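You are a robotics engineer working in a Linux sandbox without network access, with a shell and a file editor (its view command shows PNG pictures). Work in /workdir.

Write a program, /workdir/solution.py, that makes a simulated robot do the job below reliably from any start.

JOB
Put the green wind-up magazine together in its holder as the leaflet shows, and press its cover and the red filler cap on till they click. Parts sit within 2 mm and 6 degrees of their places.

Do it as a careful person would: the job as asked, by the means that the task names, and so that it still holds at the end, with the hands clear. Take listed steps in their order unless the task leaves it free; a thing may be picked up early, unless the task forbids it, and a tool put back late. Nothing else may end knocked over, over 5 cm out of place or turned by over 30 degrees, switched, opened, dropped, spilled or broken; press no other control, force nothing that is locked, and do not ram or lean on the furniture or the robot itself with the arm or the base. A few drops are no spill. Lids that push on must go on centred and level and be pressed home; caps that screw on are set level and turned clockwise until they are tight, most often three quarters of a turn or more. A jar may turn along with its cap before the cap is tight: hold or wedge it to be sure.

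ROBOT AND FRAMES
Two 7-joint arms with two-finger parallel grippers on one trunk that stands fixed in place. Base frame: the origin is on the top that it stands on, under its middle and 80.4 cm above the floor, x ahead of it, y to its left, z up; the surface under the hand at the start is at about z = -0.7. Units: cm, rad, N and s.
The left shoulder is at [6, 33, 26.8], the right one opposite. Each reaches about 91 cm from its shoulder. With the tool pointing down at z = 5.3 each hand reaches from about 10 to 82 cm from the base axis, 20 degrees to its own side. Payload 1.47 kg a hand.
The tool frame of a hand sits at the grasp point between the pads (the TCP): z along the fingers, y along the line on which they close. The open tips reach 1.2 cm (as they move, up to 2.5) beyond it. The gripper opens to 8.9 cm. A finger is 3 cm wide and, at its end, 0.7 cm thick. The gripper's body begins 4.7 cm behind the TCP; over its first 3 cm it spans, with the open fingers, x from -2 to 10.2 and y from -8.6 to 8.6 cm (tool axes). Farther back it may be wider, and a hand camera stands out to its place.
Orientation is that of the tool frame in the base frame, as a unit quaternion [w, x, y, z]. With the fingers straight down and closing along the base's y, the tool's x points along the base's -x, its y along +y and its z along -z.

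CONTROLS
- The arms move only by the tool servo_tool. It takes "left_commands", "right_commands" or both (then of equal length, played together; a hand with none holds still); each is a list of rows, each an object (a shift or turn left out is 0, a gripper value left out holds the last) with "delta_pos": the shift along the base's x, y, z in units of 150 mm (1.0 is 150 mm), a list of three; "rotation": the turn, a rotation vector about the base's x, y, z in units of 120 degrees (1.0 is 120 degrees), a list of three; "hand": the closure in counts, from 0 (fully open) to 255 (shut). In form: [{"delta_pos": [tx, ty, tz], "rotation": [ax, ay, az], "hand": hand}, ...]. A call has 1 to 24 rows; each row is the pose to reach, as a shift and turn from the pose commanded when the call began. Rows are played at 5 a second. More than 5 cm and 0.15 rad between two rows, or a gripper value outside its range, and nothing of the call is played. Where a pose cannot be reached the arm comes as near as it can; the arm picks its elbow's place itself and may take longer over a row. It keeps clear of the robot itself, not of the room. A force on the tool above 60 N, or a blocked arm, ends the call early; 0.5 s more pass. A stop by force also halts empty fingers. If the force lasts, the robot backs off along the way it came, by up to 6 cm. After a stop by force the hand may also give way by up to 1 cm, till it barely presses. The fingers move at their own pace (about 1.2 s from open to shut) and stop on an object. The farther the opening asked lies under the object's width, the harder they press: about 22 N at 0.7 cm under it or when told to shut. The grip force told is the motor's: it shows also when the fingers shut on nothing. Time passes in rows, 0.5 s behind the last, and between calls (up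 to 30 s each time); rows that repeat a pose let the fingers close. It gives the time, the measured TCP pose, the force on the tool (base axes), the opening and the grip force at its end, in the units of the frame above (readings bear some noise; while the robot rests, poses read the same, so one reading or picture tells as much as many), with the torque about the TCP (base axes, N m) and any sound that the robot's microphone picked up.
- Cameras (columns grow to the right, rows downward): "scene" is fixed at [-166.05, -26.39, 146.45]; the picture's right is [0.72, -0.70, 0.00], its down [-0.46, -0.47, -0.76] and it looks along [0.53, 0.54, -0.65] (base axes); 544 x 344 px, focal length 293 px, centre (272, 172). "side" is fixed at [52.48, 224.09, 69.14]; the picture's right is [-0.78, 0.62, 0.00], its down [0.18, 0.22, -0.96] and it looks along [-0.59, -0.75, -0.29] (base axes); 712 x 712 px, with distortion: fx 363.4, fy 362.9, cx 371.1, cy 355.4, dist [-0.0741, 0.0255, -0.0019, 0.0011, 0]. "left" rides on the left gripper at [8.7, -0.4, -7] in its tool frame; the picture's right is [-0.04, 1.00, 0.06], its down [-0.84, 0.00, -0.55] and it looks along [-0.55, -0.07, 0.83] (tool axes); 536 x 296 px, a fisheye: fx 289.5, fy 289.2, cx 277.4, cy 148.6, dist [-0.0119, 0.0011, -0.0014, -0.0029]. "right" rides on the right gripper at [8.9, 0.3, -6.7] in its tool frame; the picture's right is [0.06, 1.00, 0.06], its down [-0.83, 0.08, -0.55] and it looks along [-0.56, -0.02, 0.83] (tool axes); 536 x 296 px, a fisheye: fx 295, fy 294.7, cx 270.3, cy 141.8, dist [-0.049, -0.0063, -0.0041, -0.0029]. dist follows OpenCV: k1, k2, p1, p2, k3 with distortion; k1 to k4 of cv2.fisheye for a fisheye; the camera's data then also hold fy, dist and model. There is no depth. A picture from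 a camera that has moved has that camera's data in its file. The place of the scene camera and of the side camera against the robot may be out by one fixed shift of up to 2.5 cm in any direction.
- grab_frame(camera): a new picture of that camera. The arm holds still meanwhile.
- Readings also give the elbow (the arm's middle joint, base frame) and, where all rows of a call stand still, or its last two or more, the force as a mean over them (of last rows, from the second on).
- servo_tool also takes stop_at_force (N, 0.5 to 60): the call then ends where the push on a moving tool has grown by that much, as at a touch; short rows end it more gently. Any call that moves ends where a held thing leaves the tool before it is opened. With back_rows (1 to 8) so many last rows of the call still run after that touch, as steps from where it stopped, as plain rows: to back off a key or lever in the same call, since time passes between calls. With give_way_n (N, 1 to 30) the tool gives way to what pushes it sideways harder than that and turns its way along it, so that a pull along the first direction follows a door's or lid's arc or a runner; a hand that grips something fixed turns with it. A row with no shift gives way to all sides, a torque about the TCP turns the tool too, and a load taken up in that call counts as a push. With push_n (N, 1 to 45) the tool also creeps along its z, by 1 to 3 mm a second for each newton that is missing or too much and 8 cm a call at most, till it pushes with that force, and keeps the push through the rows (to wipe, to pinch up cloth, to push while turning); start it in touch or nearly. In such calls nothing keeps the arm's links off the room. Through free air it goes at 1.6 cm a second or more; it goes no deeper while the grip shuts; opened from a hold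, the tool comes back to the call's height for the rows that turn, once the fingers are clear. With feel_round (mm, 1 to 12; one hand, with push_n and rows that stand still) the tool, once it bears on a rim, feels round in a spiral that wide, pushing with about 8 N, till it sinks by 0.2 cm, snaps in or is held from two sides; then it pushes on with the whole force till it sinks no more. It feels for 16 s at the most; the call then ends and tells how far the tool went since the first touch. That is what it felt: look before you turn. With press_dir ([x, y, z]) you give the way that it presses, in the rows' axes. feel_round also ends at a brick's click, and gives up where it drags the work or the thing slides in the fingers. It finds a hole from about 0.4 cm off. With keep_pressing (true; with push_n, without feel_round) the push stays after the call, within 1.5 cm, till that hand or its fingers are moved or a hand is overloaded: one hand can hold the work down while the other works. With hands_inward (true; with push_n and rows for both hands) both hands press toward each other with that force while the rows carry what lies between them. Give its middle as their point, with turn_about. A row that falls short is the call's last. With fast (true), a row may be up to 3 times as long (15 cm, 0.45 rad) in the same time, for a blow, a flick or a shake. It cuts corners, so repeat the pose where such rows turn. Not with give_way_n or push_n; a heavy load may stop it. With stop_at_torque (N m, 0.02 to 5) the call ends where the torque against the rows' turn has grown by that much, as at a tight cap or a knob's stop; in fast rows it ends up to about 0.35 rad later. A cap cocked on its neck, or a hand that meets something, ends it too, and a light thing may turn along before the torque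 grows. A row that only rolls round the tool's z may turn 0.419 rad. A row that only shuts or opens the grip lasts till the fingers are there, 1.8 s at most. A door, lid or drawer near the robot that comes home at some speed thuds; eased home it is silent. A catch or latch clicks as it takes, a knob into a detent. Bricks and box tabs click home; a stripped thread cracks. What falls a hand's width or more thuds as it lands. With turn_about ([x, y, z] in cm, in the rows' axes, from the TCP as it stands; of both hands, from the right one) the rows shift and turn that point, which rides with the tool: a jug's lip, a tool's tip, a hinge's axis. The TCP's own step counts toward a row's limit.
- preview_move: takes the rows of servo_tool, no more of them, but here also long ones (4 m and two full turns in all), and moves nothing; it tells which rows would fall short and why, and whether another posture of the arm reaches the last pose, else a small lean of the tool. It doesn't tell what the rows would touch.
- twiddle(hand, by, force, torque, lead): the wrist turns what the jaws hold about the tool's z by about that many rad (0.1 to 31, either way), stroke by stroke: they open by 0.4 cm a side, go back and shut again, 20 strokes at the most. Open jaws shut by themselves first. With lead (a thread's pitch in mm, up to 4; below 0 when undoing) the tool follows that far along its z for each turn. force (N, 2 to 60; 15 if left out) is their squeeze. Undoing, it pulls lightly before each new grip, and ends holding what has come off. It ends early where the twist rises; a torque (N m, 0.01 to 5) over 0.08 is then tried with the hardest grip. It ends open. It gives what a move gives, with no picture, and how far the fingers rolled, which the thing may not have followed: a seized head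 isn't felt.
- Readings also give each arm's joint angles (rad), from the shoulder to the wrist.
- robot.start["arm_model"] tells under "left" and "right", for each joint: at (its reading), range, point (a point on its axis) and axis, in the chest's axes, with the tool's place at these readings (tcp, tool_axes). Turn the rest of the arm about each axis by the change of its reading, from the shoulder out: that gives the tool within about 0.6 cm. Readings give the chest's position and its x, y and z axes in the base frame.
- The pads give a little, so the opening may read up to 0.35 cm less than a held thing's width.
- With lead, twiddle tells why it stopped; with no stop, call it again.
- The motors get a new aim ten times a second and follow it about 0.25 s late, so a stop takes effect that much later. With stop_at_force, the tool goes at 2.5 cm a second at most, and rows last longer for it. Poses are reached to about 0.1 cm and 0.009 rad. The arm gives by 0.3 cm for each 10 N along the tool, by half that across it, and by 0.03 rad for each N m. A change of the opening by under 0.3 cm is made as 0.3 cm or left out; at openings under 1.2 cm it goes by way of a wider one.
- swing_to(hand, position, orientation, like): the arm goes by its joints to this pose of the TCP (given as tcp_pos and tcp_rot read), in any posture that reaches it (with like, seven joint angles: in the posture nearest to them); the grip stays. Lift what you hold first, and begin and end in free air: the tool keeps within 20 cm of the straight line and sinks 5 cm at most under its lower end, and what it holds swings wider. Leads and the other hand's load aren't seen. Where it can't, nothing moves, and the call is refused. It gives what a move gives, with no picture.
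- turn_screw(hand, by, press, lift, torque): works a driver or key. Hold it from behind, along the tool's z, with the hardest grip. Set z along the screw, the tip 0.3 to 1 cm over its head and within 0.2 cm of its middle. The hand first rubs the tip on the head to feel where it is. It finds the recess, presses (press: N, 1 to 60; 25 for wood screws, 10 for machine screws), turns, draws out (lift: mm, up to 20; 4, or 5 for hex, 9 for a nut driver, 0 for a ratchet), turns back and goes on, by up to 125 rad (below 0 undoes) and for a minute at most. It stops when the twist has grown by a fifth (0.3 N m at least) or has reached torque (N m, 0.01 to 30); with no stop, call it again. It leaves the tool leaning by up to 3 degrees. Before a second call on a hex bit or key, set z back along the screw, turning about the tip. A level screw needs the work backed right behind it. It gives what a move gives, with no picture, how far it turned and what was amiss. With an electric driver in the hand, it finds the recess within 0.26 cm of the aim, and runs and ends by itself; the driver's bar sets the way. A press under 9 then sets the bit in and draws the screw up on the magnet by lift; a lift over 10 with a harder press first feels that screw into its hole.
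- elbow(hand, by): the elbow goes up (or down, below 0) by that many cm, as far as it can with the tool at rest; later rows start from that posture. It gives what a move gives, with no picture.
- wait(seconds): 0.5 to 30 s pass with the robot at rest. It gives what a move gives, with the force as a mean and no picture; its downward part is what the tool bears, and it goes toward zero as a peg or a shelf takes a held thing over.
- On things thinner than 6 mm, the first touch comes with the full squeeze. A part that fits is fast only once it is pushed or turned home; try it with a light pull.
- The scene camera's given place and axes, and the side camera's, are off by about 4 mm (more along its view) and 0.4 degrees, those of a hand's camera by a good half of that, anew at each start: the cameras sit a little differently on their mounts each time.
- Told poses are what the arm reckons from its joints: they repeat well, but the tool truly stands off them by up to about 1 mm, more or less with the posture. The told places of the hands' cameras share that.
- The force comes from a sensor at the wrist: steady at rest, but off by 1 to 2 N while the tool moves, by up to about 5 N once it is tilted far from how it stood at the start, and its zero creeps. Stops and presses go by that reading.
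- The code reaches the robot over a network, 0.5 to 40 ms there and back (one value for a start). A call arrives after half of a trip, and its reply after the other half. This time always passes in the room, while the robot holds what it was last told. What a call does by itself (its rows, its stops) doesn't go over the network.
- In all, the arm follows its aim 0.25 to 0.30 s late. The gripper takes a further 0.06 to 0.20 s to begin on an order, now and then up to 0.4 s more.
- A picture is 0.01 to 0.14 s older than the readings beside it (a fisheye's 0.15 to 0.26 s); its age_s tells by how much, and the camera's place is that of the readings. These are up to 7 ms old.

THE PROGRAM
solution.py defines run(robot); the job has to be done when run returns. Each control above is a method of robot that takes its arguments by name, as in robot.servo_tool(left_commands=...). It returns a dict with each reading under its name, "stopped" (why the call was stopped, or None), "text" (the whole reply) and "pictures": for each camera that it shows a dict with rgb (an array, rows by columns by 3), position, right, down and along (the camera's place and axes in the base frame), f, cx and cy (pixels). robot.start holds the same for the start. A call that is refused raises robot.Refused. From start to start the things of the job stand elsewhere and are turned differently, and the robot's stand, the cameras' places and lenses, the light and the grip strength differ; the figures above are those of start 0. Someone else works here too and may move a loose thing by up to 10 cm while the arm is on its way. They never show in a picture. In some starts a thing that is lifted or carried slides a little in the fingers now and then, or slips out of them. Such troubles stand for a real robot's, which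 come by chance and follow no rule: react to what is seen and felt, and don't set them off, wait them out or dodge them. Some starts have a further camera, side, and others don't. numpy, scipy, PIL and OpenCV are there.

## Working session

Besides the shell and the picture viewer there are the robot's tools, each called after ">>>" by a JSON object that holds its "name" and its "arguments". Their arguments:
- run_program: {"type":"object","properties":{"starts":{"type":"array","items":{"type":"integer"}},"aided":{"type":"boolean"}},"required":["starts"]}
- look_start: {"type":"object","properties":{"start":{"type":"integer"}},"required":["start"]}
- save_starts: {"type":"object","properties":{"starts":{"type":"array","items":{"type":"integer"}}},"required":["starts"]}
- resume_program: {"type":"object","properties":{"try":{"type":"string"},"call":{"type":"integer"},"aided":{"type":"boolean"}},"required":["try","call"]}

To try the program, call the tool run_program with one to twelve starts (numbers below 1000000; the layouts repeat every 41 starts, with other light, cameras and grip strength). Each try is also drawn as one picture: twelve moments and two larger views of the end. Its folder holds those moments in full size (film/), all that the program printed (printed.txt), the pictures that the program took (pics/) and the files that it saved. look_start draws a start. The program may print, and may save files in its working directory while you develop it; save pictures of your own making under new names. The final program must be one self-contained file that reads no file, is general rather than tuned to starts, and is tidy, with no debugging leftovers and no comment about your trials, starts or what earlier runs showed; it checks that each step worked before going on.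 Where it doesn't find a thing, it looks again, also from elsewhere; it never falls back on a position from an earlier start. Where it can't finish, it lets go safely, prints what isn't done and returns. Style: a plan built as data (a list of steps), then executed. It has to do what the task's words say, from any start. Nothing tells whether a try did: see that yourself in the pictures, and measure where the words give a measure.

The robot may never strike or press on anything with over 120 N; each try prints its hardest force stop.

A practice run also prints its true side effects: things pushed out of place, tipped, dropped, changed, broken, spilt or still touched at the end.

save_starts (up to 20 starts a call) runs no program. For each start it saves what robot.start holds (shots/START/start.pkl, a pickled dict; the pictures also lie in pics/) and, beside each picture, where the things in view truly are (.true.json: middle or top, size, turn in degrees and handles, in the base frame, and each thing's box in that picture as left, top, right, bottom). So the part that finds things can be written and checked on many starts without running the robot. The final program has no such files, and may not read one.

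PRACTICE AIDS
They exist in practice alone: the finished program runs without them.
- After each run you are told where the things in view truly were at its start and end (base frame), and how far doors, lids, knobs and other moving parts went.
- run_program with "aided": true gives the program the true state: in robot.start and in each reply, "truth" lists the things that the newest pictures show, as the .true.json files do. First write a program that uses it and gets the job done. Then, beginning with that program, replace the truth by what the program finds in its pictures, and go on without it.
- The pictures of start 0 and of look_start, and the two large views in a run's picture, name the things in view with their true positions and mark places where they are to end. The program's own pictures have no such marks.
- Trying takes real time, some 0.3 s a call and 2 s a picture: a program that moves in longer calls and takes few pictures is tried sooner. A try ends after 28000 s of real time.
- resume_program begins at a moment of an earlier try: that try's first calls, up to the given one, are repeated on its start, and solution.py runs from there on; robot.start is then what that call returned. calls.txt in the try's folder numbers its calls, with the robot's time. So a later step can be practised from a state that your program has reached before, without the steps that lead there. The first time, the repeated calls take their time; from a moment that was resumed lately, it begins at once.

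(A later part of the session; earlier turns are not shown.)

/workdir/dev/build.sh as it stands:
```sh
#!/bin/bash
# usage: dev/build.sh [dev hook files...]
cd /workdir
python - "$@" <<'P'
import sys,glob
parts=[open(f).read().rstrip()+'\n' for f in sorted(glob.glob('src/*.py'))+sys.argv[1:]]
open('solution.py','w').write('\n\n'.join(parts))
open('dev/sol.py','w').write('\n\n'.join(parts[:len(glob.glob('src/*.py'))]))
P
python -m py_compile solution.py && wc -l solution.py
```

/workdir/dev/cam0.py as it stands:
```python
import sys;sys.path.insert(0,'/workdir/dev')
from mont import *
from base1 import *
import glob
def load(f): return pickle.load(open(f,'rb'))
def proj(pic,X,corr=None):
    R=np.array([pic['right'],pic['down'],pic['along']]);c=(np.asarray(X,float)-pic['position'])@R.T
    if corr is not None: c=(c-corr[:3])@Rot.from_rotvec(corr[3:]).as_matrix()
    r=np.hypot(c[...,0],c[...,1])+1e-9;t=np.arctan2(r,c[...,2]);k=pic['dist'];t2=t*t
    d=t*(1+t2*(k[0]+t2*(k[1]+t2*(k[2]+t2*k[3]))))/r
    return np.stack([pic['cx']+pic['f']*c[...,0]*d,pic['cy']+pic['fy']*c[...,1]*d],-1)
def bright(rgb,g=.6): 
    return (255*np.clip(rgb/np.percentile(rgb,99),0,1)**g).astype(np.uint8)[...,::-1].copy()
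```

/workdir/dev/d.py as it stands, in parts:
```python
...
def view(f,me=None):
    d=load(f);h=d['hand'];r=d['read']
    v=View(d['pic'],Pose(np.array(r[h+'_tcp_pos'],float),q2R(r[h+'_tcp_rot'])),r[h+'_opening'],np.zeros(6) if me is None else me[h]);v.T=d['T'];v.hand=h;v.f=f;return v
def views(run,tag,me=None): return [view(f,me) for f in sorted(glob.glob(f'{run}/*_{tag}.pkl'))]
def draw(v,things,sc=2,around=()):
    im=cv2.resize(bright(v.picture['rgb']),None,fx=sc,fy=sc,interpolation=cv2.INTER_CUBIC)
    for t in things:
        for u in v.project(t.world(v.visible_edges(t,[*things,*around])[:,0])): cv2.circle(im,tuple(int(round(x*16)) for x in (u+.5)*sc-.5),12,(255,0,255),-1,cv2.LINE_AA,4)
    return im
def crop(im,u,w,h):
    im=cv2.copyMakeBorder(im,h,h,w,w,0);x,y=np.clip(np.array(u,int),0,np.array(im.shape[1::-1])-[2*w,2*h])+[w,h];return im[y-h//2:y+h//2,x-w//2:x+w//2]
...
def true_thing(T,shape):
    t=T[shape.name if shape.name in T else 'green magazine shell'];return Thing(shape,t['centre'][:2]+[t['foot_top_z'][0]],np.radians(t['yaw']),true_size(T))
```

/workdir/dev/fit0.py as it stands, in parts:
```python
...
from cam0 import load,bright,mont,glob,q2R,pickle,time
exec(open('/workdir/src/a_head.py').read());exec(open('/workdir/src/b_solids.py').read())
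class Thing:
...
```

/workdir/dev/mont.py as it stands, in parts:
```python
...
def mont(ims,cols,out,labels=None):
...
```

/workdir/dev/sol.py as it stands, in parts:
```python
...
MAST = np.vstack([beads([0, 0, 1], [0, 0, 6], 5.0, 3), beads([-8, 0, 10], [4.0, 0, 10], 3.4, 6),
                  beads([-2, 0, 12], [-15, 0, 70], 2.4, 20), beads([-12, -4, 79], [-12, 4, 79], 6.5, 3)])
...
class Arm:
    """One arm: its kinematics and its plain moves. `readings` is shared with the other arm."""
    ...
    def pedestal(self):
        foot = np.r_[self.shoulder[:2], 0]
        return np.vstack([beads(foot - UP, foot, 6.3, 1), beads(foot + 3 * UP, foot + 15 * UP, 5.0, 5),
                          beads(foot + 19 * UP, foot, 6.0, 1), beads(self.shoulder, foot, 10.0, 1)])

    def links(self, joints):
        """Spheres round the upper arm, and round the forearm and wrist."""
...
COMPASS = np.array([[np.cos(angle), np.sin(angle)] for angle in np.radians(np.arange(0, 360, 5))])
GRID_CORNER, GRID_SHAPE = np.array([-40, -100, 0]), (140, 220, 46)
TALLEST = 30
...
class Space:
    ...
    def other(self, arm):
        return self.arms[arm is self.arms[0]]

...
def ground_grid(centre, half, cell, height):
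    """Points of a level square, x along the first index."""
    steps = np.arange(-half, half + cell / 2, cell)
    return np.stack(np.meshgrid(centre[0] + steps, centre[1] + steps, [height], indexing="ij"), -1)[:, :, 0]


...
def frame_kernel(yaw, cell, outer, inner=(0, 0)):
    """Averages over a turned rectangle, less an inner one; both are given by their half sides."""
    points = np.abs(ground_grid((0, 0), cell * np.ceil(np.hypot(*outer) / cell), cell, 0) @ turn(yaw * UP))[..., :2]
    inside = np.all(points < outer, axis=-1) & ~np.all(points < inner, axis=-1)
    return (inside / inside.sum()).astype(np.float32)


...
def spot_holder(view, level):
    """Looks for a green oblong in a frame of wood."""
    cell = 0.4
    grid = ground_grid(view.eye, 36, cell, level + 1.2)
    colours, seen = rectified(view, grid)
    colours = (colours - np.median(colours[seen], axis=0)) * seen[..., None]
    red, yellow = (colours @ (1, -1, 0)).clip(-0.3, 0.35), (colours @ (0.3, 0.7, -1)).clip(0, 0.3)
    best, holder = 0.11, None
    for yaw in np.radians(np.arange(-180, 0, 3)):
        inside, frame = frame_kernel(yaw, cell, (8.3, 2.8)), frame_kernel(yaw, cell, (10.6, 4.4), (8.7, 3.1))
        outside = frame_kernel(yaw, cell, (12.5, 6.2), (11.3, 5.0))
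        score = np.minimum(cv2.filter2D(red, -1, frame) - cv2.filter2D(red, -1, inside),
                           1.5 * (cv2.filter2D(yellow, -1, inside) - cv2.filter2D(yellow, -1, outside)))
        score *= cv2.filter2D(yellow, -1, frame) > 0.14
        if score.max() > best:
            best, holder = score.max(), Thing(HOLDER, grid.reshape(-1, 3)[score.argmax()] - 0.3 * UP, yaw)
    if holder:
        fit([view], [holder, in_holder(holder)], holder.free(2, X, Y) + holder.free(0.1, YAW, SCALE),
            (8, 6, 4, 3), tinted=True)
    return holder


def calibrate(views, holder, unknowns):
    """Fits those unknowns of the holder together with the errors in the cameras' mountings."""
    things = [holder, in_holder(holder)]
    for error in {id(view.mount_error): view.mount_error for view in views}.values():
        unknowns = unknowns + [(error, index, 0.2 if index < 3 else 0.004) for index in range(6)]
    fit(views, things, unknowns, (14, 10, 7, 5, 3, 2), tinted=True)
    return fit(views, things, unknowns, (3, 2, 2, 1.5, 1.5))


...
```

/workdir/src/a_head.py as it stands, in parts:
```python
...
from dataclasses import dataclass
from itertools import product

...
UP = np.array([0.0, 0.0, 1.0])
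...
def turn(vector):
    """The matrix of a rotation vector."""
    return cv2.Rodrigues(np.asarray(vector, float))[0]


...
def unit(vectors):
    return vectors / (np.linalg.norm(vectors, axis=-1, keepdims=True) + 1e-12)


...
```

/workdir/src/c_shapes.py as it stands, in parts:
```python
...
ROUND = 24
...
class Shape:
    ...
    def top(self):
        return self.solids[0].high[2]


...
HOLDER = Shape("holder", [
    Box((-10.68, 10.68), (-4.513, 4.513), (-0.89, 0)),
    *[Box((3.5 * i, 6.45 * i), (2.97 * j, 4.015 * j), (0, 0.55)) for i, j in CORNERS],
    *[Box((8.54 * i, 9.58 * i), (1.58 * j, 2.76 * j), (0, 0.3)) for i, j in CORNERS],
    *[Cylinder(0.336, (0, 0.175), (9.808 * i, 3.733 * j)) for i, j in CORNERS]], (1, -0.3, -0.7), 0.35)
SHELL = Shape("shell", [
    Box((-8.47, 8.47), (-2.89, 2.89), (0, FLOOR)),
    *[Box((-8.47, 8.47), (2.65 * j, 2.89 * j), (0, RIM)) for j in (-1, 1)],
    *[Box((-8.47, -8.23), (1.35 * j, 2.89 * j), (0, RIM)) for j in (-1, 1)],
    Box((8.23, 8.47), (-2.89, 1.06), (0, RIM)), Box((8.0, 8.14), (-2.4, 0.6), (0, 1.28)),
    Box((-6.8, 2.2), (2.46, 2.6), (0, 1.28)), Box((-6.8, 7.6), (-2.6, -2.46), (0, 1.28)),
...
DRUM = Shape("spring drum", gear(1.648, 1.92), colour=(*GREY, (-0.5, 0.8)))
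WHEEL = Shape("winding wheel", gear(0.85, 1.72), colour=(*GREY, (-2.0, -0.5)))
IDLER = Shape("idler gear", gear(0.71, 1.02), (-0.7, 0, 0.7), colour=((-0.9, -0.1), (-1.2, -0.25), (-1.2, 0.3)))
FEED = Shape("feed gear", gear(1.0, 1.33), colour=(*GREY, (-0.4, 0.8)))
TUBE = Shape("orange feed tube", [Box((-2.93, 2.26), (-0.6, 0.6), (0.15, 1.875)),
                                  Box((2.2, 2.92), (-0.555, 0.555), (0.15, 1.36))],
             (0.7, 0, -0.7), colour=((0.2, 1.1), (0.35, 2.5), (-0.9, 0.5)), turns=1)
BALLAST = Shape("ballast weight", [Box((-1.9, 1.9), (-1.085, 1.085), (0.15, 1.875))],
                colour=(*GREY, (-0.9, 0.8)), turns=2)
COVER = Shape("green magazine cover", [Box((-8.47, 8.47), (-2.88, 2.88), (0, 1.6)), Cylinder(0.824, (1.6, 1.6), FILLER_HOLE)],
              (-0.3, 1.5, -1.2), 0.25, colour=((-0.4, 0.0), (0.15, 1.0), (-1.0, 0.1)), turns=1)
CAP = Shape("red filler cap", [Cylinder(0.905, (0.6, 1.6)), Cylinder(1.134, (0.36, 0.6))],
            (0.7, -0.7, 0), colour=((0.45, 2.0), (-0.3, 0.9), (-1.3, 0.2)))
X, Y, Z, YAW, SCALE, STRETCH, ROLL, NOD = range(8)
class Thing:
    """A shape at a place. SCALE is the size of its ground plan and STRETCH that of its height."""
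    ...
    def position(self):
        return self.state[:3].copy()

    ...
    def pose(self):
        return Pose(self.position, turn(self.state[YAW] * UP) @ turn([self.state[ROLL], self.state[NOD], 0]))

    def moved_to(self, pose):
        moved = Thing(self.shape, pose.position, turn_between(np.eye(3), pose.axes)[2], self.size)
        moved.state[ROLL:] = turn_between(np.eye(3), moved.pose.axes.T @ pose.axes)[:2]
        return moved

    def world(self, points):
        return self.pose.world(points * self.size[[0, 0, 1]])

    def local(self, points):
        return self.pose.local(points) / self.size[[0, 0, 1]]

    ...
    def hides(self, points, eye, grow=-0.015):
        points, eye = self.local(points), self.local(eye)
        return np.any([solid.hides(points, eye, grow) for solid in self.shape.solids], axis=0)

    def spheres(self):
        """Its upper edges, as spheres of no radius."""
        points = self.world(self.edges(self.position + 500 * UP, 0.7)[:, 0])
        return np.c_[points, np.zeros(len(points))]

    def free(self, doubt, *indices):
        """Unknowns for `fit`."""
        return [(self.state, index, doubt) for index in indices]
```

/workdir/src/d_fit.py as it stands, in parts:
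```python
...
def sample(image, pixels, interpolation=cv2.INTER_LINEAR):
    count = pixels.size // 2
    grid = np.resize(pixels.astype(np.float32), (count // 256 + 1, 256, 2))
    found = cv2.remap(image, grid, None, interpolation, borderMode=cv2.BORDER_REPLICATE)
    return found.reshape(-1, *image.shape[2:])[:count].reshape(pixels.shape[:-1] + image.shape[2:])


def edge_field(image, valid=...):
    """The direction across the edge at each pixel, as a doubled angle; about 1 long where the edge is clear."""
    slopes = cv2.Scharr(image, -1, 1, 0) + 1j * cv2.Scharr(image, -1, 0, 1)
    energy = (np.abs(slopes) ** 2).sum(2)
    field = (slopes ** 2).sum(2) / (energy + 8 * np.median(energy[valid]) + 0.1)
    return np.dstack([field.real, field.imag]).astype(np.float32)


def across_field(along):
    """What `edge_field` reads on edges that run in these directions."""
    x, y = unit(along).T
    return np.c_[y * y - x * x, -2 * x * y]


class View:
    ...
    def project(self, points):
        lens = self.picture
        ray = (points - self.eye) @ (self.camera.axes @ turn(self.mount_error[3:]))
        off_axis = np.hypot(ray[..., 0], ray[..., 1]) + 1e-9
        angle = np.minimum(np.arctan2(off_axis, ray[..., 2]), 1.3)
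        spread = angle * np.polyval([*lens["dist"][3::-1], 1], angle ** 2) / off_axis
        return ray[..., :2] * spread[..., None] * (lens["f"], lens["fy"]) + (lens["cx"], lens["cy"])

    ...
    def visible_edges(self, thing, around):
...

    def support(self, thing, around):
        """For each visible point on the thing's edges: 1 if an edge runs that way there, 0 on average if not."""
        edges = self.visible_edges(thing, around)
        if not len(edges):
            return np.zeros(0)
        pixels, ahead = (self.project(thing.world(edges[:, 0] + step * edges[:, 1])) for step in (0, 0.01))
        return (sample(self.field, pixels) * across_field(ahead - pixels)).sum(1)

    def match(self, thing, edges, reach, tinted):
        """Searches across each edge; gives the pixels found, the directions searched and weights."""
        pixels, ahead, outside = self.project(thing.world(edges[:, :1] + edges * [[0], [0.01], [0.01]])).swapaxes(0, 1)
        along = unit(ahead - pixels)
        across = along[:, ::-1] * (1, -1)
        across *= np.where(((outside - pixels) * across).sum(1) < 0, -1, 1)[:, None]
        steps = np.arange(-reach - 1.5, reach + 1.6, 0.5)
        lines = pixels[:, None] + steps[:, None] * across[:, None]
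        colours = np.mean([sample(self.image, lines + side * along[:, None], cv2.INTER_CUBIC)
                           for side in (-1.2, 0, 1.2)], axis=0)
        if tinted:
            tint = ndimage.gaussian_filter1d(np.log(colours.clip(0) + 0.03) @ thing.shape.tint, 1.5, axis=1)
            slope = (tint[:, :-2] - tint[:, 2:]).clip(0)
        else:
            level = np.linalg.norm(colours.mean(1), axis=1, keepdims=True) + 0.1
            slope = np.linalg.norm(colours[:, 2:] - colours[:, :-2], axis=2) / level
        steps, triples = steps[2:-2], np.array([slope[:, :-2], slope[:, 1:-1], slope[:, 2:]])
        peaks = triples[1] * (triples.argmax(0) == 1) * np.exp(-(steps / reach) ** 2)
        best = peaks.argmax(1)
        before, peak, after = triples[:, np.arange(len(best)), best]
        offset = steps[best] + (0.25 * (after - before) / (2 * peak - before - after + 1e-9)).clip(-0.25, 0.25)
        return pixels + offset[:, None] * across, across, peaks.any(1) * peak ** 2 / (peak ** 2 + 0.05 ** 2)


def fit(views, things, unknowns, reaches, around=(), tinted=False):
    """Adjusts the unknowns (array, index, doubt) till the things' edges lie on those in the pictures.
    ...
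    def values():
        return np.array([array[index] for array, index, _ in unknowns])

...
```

View /workdir/dev/a.png

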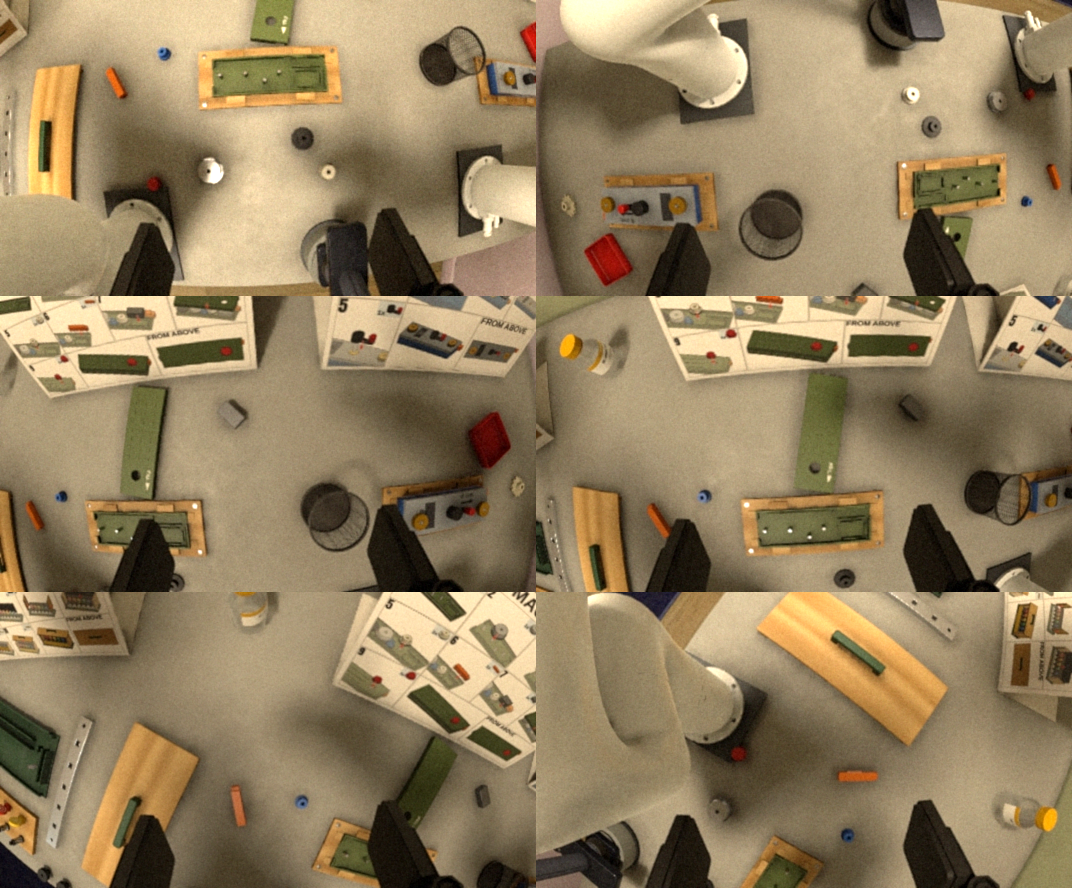

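```bash
cd /workdir && cat > src/g_find.py <<'P'
# ---------------------------------------------------------------- finding things

OPPONENTS = np.array([[1, -1, 0], [0, 1, -1], [1 / 3, 1 / 3, 1 / 3]], np.float32).T


def ground_grid(centre, half, cell, height):
    """Points of a level square, x along the first index."""
    steps = np.arange(-half, half + cell / 2, cell)
    return np.stack(np.meshgrid(centre[0] + steps, centre[1] + steps, [height], indexing="ij"), -1)[:, :, 0]


def frame_kernel(yaw, cell, outer, inner=(0, 0)):
    """Averages over a turned rectangle, less an inner one; both are given by their half sides."""
    points = np.abs(ground_grid((0, 0), cell * np.ceil(np.hypot(*outer) / cell), cell, 0) @ turn(yaw * UP))[..., :2]
    inside = np.all(points < outer, axis=-1) & ~np.all(points < inner, axis=-1)
    return (inside / inside.sum()).astype(np.float32)


def outline_score(field, outline, yaw, scale):
    """At each cell, how well an edge field shows the outline, turned and scaled to cells."""
    points, along = (outline[:, :2] @ turn(-yaw * UP))[..., :2].swapaxes(0, 1)
    cells = np.round(points * scale).astype(int)
    half = np.abs(cells).max()
    kernel = np.zeros((2 * half + 1, 2 * half + 1, 2), np.float32)
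    np.add.at(kernel, tuple(cells.T + half), across_field(along[:, ::-1]) / len(cells))
    return sum(cv2.filter2D(field[..., k], -1, kernel[..., k], borderType=cv2.BORDER_CONSTANT) for k in (0, 1))


def in_holder(holder):
    shell = Thing(SHELL, holder.position)
    shell.state = holder.state
    return shell


class Overview:
    """A view from high above the bench, with the pixels that show the robot and those that show the bare top."""

    def __init__(self, view, robot_spheres):
        self.view = view
        self.robot = np.zeros(view.image.shape[:2], np.uint8)
        for *centre, radius in robot_spheres:
            away = centre - view.eye
            ring = COMPASS @ np.linalg.svd(away[None])[2][1:]
            rays = unit(away) * np.sqrt(max(away @ away - radius ** 2, 1)) + radius * ring
            if (unit(rays) @ view.camera.axes[:, 2]).max() > 0.5:
                cv2.fillPoly(self.robot, [view.project(view.eye + rays).astype(np.int32)], 1)
        colours = np.log(cv2.GaussianBlur(view.image, (0, 0), 1.2) + 0.1)
        slope = np.linalg.norm(np.gradient(colours, axis=(0, 1)), axis=(0, 3))
        smooth = ndimage.binary_erosion(slope < 0.025 + 2.5 * np.percentile(slope, 25), iterations=2, border_value=1)
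        lit = smooth & (view.image.mean(2) > 0.25)
        middle = lit & (self.robot == 0)
        middle[:, :120] = middle[:, -120:] = False
        colours = cv2.GaussianBlur(np.log(view.image + 0.03) @ OPPONENTS, (0, 0), 2.3)
        self.colour = np.median(colours[middle if middle.any() else ...].reshape(-1, 3), axis=0)
        bare = lit & (np.linalg.norm((colours - self.colour)[..., :2], axis=2) < 0.15)
        patches = ndimage.label(bare)[0]
        bare &= np.bincount(patches.ravel())[patches] > 5000
        self.bare = ndimage.binary_dilation(bare, iterations=3).astype(np.uint8)

    def sees(self, points):
        seen = self.view.sees(points.reshape(-1, 3)).reshape(points.shape[:-1])
        return seen & (sample(self.robot, self.view.project(points), cv2.INTER_NEAREST) == 0)

    @cache
    def from_above(self, height, cell):
        """A level grid under the camera, and on it: what is seen, colours, edges and the share of bare bench near by."""
        grid = ground_grid(self.view.eye, 34, cell, height)
        pixels, seen = self.view.project(grid), self.sees(grid)
        image = sample(self.view.image, pixels)
        field = cv2.GaussianBlur(edge_field(image, seen if seen.any() else ...), (0, 0), 0.6) * seen[..., None]
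        bare, weight = (cv2.blur(mask.astype(np.float32), (int(36 * cell / cell ** 1.0),) * 2)
                        for mask in (sample(self.bare, pixels) * seen, seen))
        return grid, seen, np.log(image + 0.03) @ OPPONENTS - self.colour, field, bare / (weight + 1e-3)

    def spot_holder(self, level):
        """Looks for a green oblong in a frame of wood."""
        cell = 0.4
        grid, seen, colours, _, _ = self.from_above(level + 1.2, cell)
        red, yellow = colours[..., 0].clip(-0.3, 0.35) * seen, (colours @ (0.3, 1, 0)).clip(0, 0.3) * seen
        best, holder = 0.11, None
        for yaw in np.radians(np.arange(-180, 0, 3)):
            inside, frame = frame_kernel(yaw, cell, (8.3, 2.8)), frame_kernel(yaw, cell, (10.6, 4.4), (8.7, 3.1))
            outside = frame_kernel(yaw, cell, (12.5, 6.2), (11.3, 5.0))
            score = np.minimum(cv2.filter2D(red, -1, frame) - cv2.filter2D(red, -1, inside),
                               1.5 * (cv2.filter2D(yellow, -1, inside) - cv2.filter2D(yellow, -1, outside)))
            score *= cv2.filter2D(yellow, -1, frame) > 0.14
            if score.max() > best:
                best, holder = score.max(), Thing(HOLDER, grid.reshape(-1, 3)[score.argmax()] - 0.3 * UP, yaw)
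        if holder:
            fit([self.view], [holder, in_holder(holder)], holder.free(2, X, Y) + holder.free(0.1, YAW, SCALE),
                (8, 6, 4, 3), tinted=True)
        return holder

    def spot_part(self, like):
        """The best few places that show the outline and colour of a part which lies as high as `like`."""
        shape, body = like.shape, like.shape.solids[0]
        cell = 0.4 if shape is COVER else 0.2
        solids = shape.solids[:2] if shape.turns == ROUND else [body]
        yaws = [0.0] if shape.turns == ROUND else np.arange(0, np.pi, 1.5 * cell / body.high[0])
        scores = 0
        for solid in solids[::-1]:
            grid, seen, colours, field, bare = self.from_above(round(like.world(solid.high)[2], 1), cell)
            outline = solid.edges(500 * UP, 0.5 * cell)
            scores += np.array([outline_score(field, outline, yaw, like.state[SCALE] / cell) for yaw in yaws])
        colours = cv2.GaussianBlur(colours, (0, 0), 0.5 * body.high[1] / cell)
        off_colour = np.abs(colours - colours.clip(*np.array(shape.colour).T)) @ (2, 1.5, 1)
        setting = bare.clip(0, 0.45) - 0.45 - off_colour
        merit = (scores.max(0) / len(solids) + setting) * seen
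        peaks = np.argwhere((merit == ndimage.maximum_filter(merit, 15)) & (merit > 0.15))
        return [(merit[i, j], setting[i, j],
                 Thing(shape, np.r_[grid[i, j, :2], like.state[Z]], yaws[scores[:, i, j].argmax()], like.size))
                for i, j in sorted(peaks, key=lambda peak: -merit[tuple(peak)])[:12]]


def find_part(overviews, like, others, plausible):
    """The part at the plausible place, not taken by another thing, that the pictures bear out best; or None."""
    spots = sorted((spot for overview in overviews for spot in overview.spot_part(like)), key=lambda spot: -spot[0])
    tried = []
    for _, setting, part in spots:
        taken = any(other.covers(part.position) for other in [*others, *[thing for _, thing in tried]])
        if taken or not plausible(part.position) or len(tried) == 6:
            continue
        supports = []
        for overview in overviews:
            if overview.sees(part.position[None] + UP).all():
                trial = part.moved_to(part.pose)
                measure([overview.view], trial, others, (3, 2, 1.5))
                supports.append(support([overview.view], trial, others))
        supports = sorted(supports)[-3:]
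        tried.append((setting + sum(supports) / (len(supports) + 0.25), part))
    find_part.tried = tried
    merit, part = max(tried, key=lambda entry: entry[0], default=(0, None))
    return part if merit > 0.15 else None


def calibrate(views, holder, unknowns, around=()):
    """Fits those unknowns of the holder together with the errors in the cameras' mountings."""
    things = [holder, in_holder(holder)]
    for error in {id(view.mount_error): view.mount_error for view in views}.values():
        unknowns = unknowns + [(error, index, 0.2 if index < 3 else 0.004) for index in range(6)]
    fit(views, things, unknowns, (14, 10, 7, 5, 3, 2), around, tinted=True)
    return fit(views, things, unknowns, (3, 2, 2, 1.5, 1.5), around)


def carve_relief(overviews, level, holder, parts):
    """The height of what else stands on the bench: space through which the bench or the kit is seen is empty."""
    cells = np.stack(np.meshgrid(*map(np.arange, (*GRID_SHAPE[:2], TALLEST + 1)), indexing="ij"), -1)
    points = cells + GRID_CORNER + level * UP
    near = np.all(np.abs(holder.pose.local(points)) < (62, 40, 50), axis=-1)
    seen, empty = np.zeros((2, *near.shape), int)
    for overview in overviews:
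        view, bare = overview.view, overview.bare.copy()
        for thing in (holder, *parts):
            outline = thing.world(thing.edges(view.eye, 1.0)[:, 0])
            if view.sees(outline).any():
                outline = cv2.convexHull(view.project(outline).astype(np.int32))
                cv2.polylines(cv2.fillConvexPoly(bare, outline, 1), [outline], True, 1, 10)
        visible = overview.sees(points[near])
        seen[near] += visible
        empty[near] += visible * sample(bare, view.project(points[near]), cv2.INTER_NEAREST)
    solid = empty == 0
    standing = np.cumprod(solid, axis=2).astype(bool)
    floating = ndimage.binary_opening(solid & (seen > 1) & (cells[..., 2] < 18), np.ones((2, 2, 2)))
    return ndimage.grey_opening(((standing | floating) * (cells[..., 2] + 1)).max(2), 2)
P
python - <<'P'
s=open('src/g_find.py').read().replace("(int(36 * cell / cell ** 1.0),) * 2","(36, 36)");open('src/g_find.py','w').write(s)
s=open('src/a_head.py').read().replace("from itertools","from functools import cache\nfrom itertools");open('src/a_head.py','w').write(s)
s=open('src/c_shapes.py').read()
s=s.replace('''    def spheres(self):''','''    def covers(self, point, grow=0.2):
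        """Whether the point lies within its ground plan."""
        return self.hides(point[None] - 10 * UP, point + 10 * UP, grow)[0]

    def spheres(self):''')
open('src/c_shapes.py','w').write(s)
s=open('src/d_fit.py').read()
a=s.index('    def support(');b=s.index('    def match(')
s=s[:a]+s[b:]
s+='''

def support(views, thing, around):
    """How well the pictures' edges run along the thing's: up to 1, and about 0 where it is not."""
    votes = [np.zeros(5)]
    for view in views:
        edges = view.visible_edges(thing, around)
        if len(edges):
            pixels, ahead = (view.project(thing.world(edges[:, 0] + step * edges[:, 1])) for step in (0, 0.01))
            votes.append((sample(view.field, pixels) * across_field(ahead - pixels)).sum(1))
    return float(np.concatenate(votes).mean())


def measure(views, part, around, reaches=(12, 8, 5, 3, 2, 1.5)):
    """Refines the place of a part that lies level at about the height it is given."""
    unknowns = part.free(1, X, Y) + part.free(0.03, Z) + part.free(0.2, YAW) * (part.shape.turns < ROUND)
    if part.shape.tint and len(reaches) > 3:
        fit(views, [part], unknowns, reaches[:-2], around, tinted=True)
        reaches = reaches[-3:]
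    fit(views, [part], unknowns, reaches, around)
'''
open('src/d_fit.py','w').write(s)
s=open('dev/d.py').read()
s=s.replace("v.f=f;return v","v.f=f;v.read=r;return v")
s+='''np.set_printoptions(precision=2,suppress=True,linewidth=200)
class _R: pass
def arms_of(run):
    r=_R();r.start=load('/workdir/shots/%d/start.pkl'%(int(run.split('start')[-1])%41));return [Arm(r,h,dict(r.start)) for h in('right','left')]
def over(v,arms): return Overview(v,np.vstack([MAST]+[x for a in arms for x in (a.pedestal(),*a.links(np.array(v.read[a.side+'_joint angles'])))]))
def prep(run):
    me={h:np.zeros(6) for h in('left','right')}
    V=views(run,'first',me)+views(run,'over',me)
    if len(V)<5: return None
    A=arms_of(run);O=[over(v,A) for v in V]
    for o in O:
        h=o.spot_holder(-.5)
        if h: break
    calibrate(V,h,h.free(1,X,Y,Z)+h.free(.05,YAW,SCALE));return O,h,V[-1].T
'''
open('dev/d.py','w').write(s)
P
dev/build.sh; cat > dev/t13.py <<'P'
from d import *
from multiprocessing import Pool
cv2.setNumThreads(1)
def one(run):
    r=prep(run)
    if not r: return
    O,h,T=r;t0=time.time();o='';F=[h]
    for s in (COVER,TUBE,CAP,IDLER,WHEEL,FEED,DRUM,BALLAST):
        like=Thing(s,[0,0,h.state[2]-.89],0,h.size);tr=true_thing(T,s)
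        p=find_part(O,like,F,lambda p:np.all(np.abs(h.pose.local(p))[:2]<(42,32)));C=find_part.tried
        if p: F.append(p)
        g=[sc for sc,t in C if np.hypot(*(t.position-tr.position)[:2])<1.5];b=[sc for sc,t in C if np.hypot(*(t.position-tr.position)[:2])>=1.5]
        o+=' | %5.2f %5.2f'%(max(g,default=-1),max(b,default=-1))
    print(run[9:].ljust(8),o,'%.0fs'%(time.time()-t0),flush=True)
    H=carve_relief(O,h.state[2]-.89,h,F[1:])
    im=cv2.resize(cv2.applyColorMap((H*8).astype(np.uint8),cv2.COLORMAP_TURBO)[::-1,::-1],None,fx=3,fy=3,interpolation=0)
    P=lambda x,y:(int((119.5-y)*3),int((99.5-x)*3))
    for n,t in T.items():
        if 'centre' not in t: continue
        Q=turn(np.radians(t['yaw'])*UP)[:2,:2];cv2.polylines(im,[np.array([P(*(t['centre'][:2]+Q@(np.array(k)*t['size'][:2])/2)) for k in((1,1),(1,-1),(-1,-1),(-1,1))])],True,(255,255,255))
    b=bright(O[1].view.picture['rgb'],.8);b[O[1].bare>0]//=np.uint8([1,2,2]);b[O[1].robot>0]//=np.uint8([2,2,1])
    return crop(im,P(*h.state[:2]),390,300),cv2.resize(b,(390,215)),run[9:]
R=[r for r in Pool(2).map(one,sys.argv[1:] or sorted(glob.glob('runs/009*')+glob.glob('runs/01[01]*')),1) if r][:12]
mont([r[0] for r in R],4,'dev/a.png',[r[2] for r in R]);mont([r[1] for r in R],4,'dev/b.png',[r[2] for r in R])
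P
OMP_NUM_THREADS=1 OPENBLAS_NUM_THREADS=1 python dev/t13.py
```

```text
1157 solution.py
start0    |  0.74  0.25 |  0.52  0.11 |  0.71 -0.24 |  0.59 -1.00 |  0.65  0.25 |  0.50  0.35 |  0.49  0.45 |  0.57  0.39 8s
start27   |  0.59  0.12 |  0.62  0.18 |  0.72 -0.07 |  0.60 -1.00 |  0.67  0.27 |  0.46  0.34 |  0.62  0.30 |  0.63  0.35 8s
start1    |  0.64  0.29 |  0.65  0.35 |  0.72 -0.12 |  0.63 -1.00 |  0.63  0.21 |  0.59  0.36 |  0.62  0.31 |  0.54  0.38 8s
start2    |  0.68  0.28 |  0.60  0.28 |  0.76 -0.17 |  0.63 -1.00 |  0.67  0.21 |  0.53  0.31 |  0.62  0.36 |  0.57  0.39 9s
start29   |  0.47  0.23 |  0.57  0.15 |  0.63 -1.00 |  0.58 -1.00 |  0.56  0.36 |  0.49  0.36 |  0.54  0.30 |  0.48  0.20 9s
start3    |  0.39  0.17 |  0.53  0.27 |  0.54 -1.00 |  0.48 -1.00 |  0.56  0.20 |  0.50  0.24 |  0.44  0.12 |  0.35  0.25 8s
start4    |  0.66  0.22 |  0.62  0.18 |  0.76 -0.23 |  0.66 -1.00 |  0.66  0.49 |  0.56  0.39 |  0.55  0.35 |  0.54  0.22 8s
start31   |  0.58  0.23 |  0.56  0.17 |  0.66 -1.00 |  0.58 -0.00 |  0.62  0.33 |  0.57  0.34 |  0.52  0.39 |  0.59  0.26 10s
start5    |  0.68  0.21 |  0.55  0.20 |  0.71  0.17 |  0.64 -1.00 |  0.63  0.21 |  0.63  0.29 |  0.45  0.27 |  0.37  0.24 7s
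start6    |  0.49  0.13 |  0.52  0.14 |  0.08 -1.00 |  0.56 -1.00 |  0.58  0.18 |  0.51  0.26 |  0.42  0.25 |  0.43  0.32 8s
start7    |  0.73  0.32 | -1.00  0.17 |  0.72  0.31 |  0.59 -0.07 |  0.65  0.41 |  0.60  0.20 |  0.29  0.27 |  0.46  0.25 11s
start8    |  0.68  0.14 |  0.57  0.03 |  0.73 -0.22 |  0.62 -0.14 |  0.65  0.23 |  0.59  0.39 |  0.59  0.31 |  0.52  0.37 9s
start9    |  0.70  0.25 |  0.69  0.28 |  0.74  0.32 |  0.62  0.01 |  0.63  0.26 |  0.57  0.39 |  0.71  0.32 |  0.65  0.34 8s
start5    |  0.62  0.26 |  0.56  0.29 |  0.70  0.32 |  0.63 -1.00 |  0.63  0.21 |  0.66  0.27 |  0.56  0.35 |  0.41  0.27 8s
```

```bash
cd /workdir
cat > /tmp/p.py <<'P'
import sys;sys.path.insert(0,'dev')
from d import *
ims=[];L=[]
for run,s in(('runs/010_start7',TUBE),('runs/010_start7',DRUM),('runs/010_start6',CAP),('runs/009_start0',DRUM)):
    O,h,T=prep(run);tr=true_thing(T,s);like=Thing(s,[0,0,h.state[2]-.89],0,h.size);print(run,s.name,h.state-true_thing(T,HOLDER).state,h.pose.local(tr.position));n=0
    for o in O:
        if not o.sees(tr.position[None]+UP).all(): continue
        t=tr.moved_to(tr.pose);t.state[Z]=like.state[Z];t.state[STRETCH]=1;measure([o.view],t,[h],(3,2,1.5))
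        print('  ',o.view.hand,'%.2f'%support([o.view],t,[h]),[np.r_[m,st,(p.position-tr.position)[:2]] for m,st,p in o.spot_part(like) if np.hypot(*(p.position-tr.position)[:2])<3])
        if n<6: ims.append(crop(draw(o.view,[t],4),o.view.project(t.position+UP)*4,220,200));n+=1
    ims+=[ims[0]*0]*(6-n)
mont(ims,6,'dev/c.png')
P
python /tmp/p.py
```

```text
runs/010_start7 orange feed tube [ 0.32 -7.59  0.36  0.    0.01 -0.05  0.    0.  ] [11.23  2.74 -1.36]
   right 0.57 [array([ 0.57, -0.21,  0.11, -0.18])]
   right 0.65 [array([ 0.75, -0.02, -0.05, -0.09])]
   left 0.59 [array([0.8 , 0.  , 0.12, 0.07])]
   left 0.55 [array([ 0.49, -0.27,  0.03, -0.07])]
   left 0.59 [array([0.49, 0.  , 0.81, 1.34])]
   left 0.60 []
   left 0.61 []
runs/010_start7 spring drum [ 0.32 -7.59  0.36  0.    0.01 -0.05  0.    0.  ] [-25.64 -18.42  -1.36]
   right 0.08 []
   left 0.64 [array([ 0.68, -0.06, -0.12,  0.32])]
   left 0.45 [array([ 0.4 ,  0.  , -0.15,  0.07])]
runs/010_start6 red filler cap [ 0.02  0.1   0.31 -0.01  0.   -0.06  0.    0.  ] [-20.16 -16.82  -1.21]
   right 0.48 [array([ 0.17, -0.38,  0.1 ,  0.2 ])]
   right 0.38 []
   right 0.28 []
   right 0.50 [array([ 0.24, -0.33,  0.07,  0.09])]
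runs/009_start0 spring drum [ 0.05 -0.   -0.24  0.01  0.    0.01  0.    0.  ] [20.05 14.32 -0.76]
   right 0.68 [array([ 0.8 ,  0.  , -0.13,  0.23])]
   right 0.46 [array([ 0.43, -0.07, -0.01, -0.17])]
   right 0.35 []
```

View /workdir/dev/a.png

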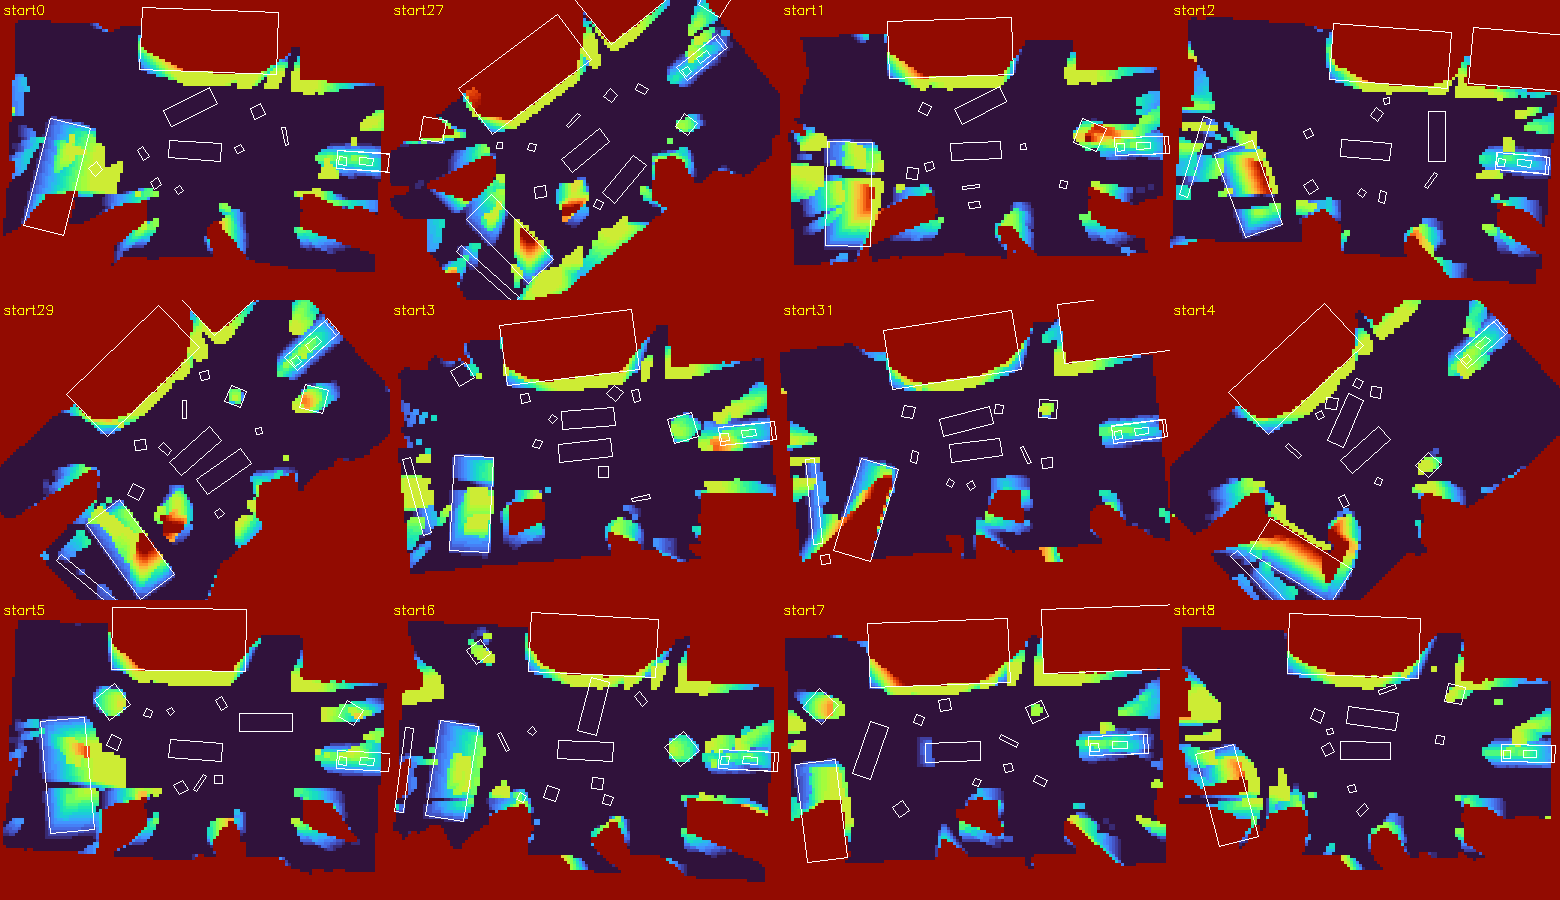

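View /workdir/dev/c.png

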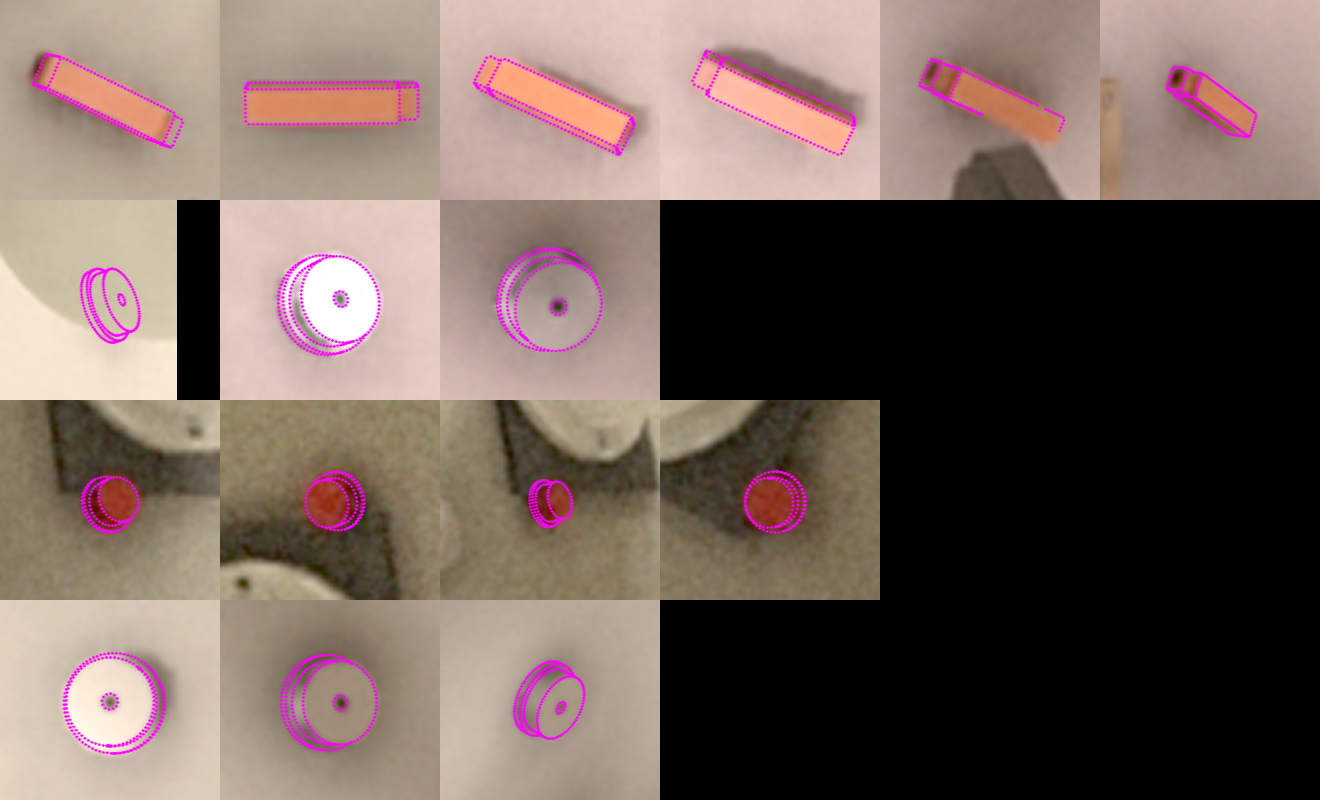

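```bash
cd /workdir && cat > /tmp/p.py <<'P'
import sys;sys.path.insert(0,'dev')
from d import *
ims=[]
for run in sorted(glob.glob('runs/009*')+glob.glob('runs/01[01]*')):
    V=views(run,'first')+views(run,'over')
    if not V: continue
    A=arms_of(run);T=V[-1].T;o=''
    try: tr=true_thing(T,HOLDER)
    except KeyError: continue
    for v in V:
        O=over(v,A);h=O.spot_holder(-.5)
        o+=' |%4.1f %.2f'%(np.hypot(*(h.position-tr.position)[:2]),support([v],h,[in_holder(h)])) if h else ' |    -    '
        if run.endswith('start7') and len(ims)<4:
            b=draw(v,[h] if h else [],1);b[O.robot>0]//=np.uint8([2,2,1]);ims.append(b)
    print(run[9:].ljust(8),o)
mont(ims,2,'dev/c.png')
P
python /tmp/p.py
```

```text
start0    | 0.2 0.50 | 0.3 0.53 | 0.2 0.53 |    -     | 0.3 0.54 |    -    
start27   | 0.5 0.50 | 0.4 0.46 | 0.6 0.57 |    -     | 0.4 0.52 |    -     |64.2 0.02
start35   | 0.6 0.56
start1    | 0.4 0.45 | 0.4 0.51 | 7.8 0.15 |    -     | 0.5 0.55 |    -     | 6.5 0.20
start2    | 0.5 0.61 | 0.2 0.60 | 0.5 0.54 |    -     | 0.4 0.63 | 5.7 0.18 | 0.7 0.39
start29   | 0.3 0.32 | 0.2 0.48 | 0.4 0.40 | 0.6 0.44 | 0.4 0.47 | 0.5 0.36 | 0.8 0.27
start3    | 0.2 0.32 | 0.4 0.43 | 0.5 0.41 | 8.7 0.13 | 0.2 0.48 |46.9 0.22 |    -    
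start31   | 1.0 0.25 | 0.2 0.42 | 0.3 0.32 | 0.3 0.39 |    -     | 0.3 0.43 |    -     | 0.6 0.50
start35   | 0.8 0.49
start4    | 0.6 0.42 | 0.6 0.50 | 0.6 0.54 |    -     | 0.7 0.59 |    -     | 0.5 0.40
start5    | 0.4 0.50 | 0.3 0.55 | 0.3 0.49 |    -     | 0.5 0.55 |47.1 0.28
start6    | 0.1 0.40 | 0.4 0.48 | 0.1 0.40 |11.4 0.18 | 0.4 0.46 |    -     |    -    
start7    | 6.7 0.18 | 0.5 0.48 | 0.3 0.45 | 0.5 0.31 |    -     | 0.2 0.49 | 5.2 0.17 | 0.3 0.52
start8    | 0.5 0.47 | 0.4 0.52 | 0.3 0.46 | 6.1 0.21 | 0.6 0.57 |    -     |    -    
start9    | 0.5 0.55 | 0.4 0.59 | 0.4 0.54 |    -     | 0.4 0.59 |    -     |    -    
start5    | 0.4 0.49 | 0.5 0.54 | 0.4 0.51 |    -     | 0.5 0.57 |47.5 0.25 | 0.1 0.40
```

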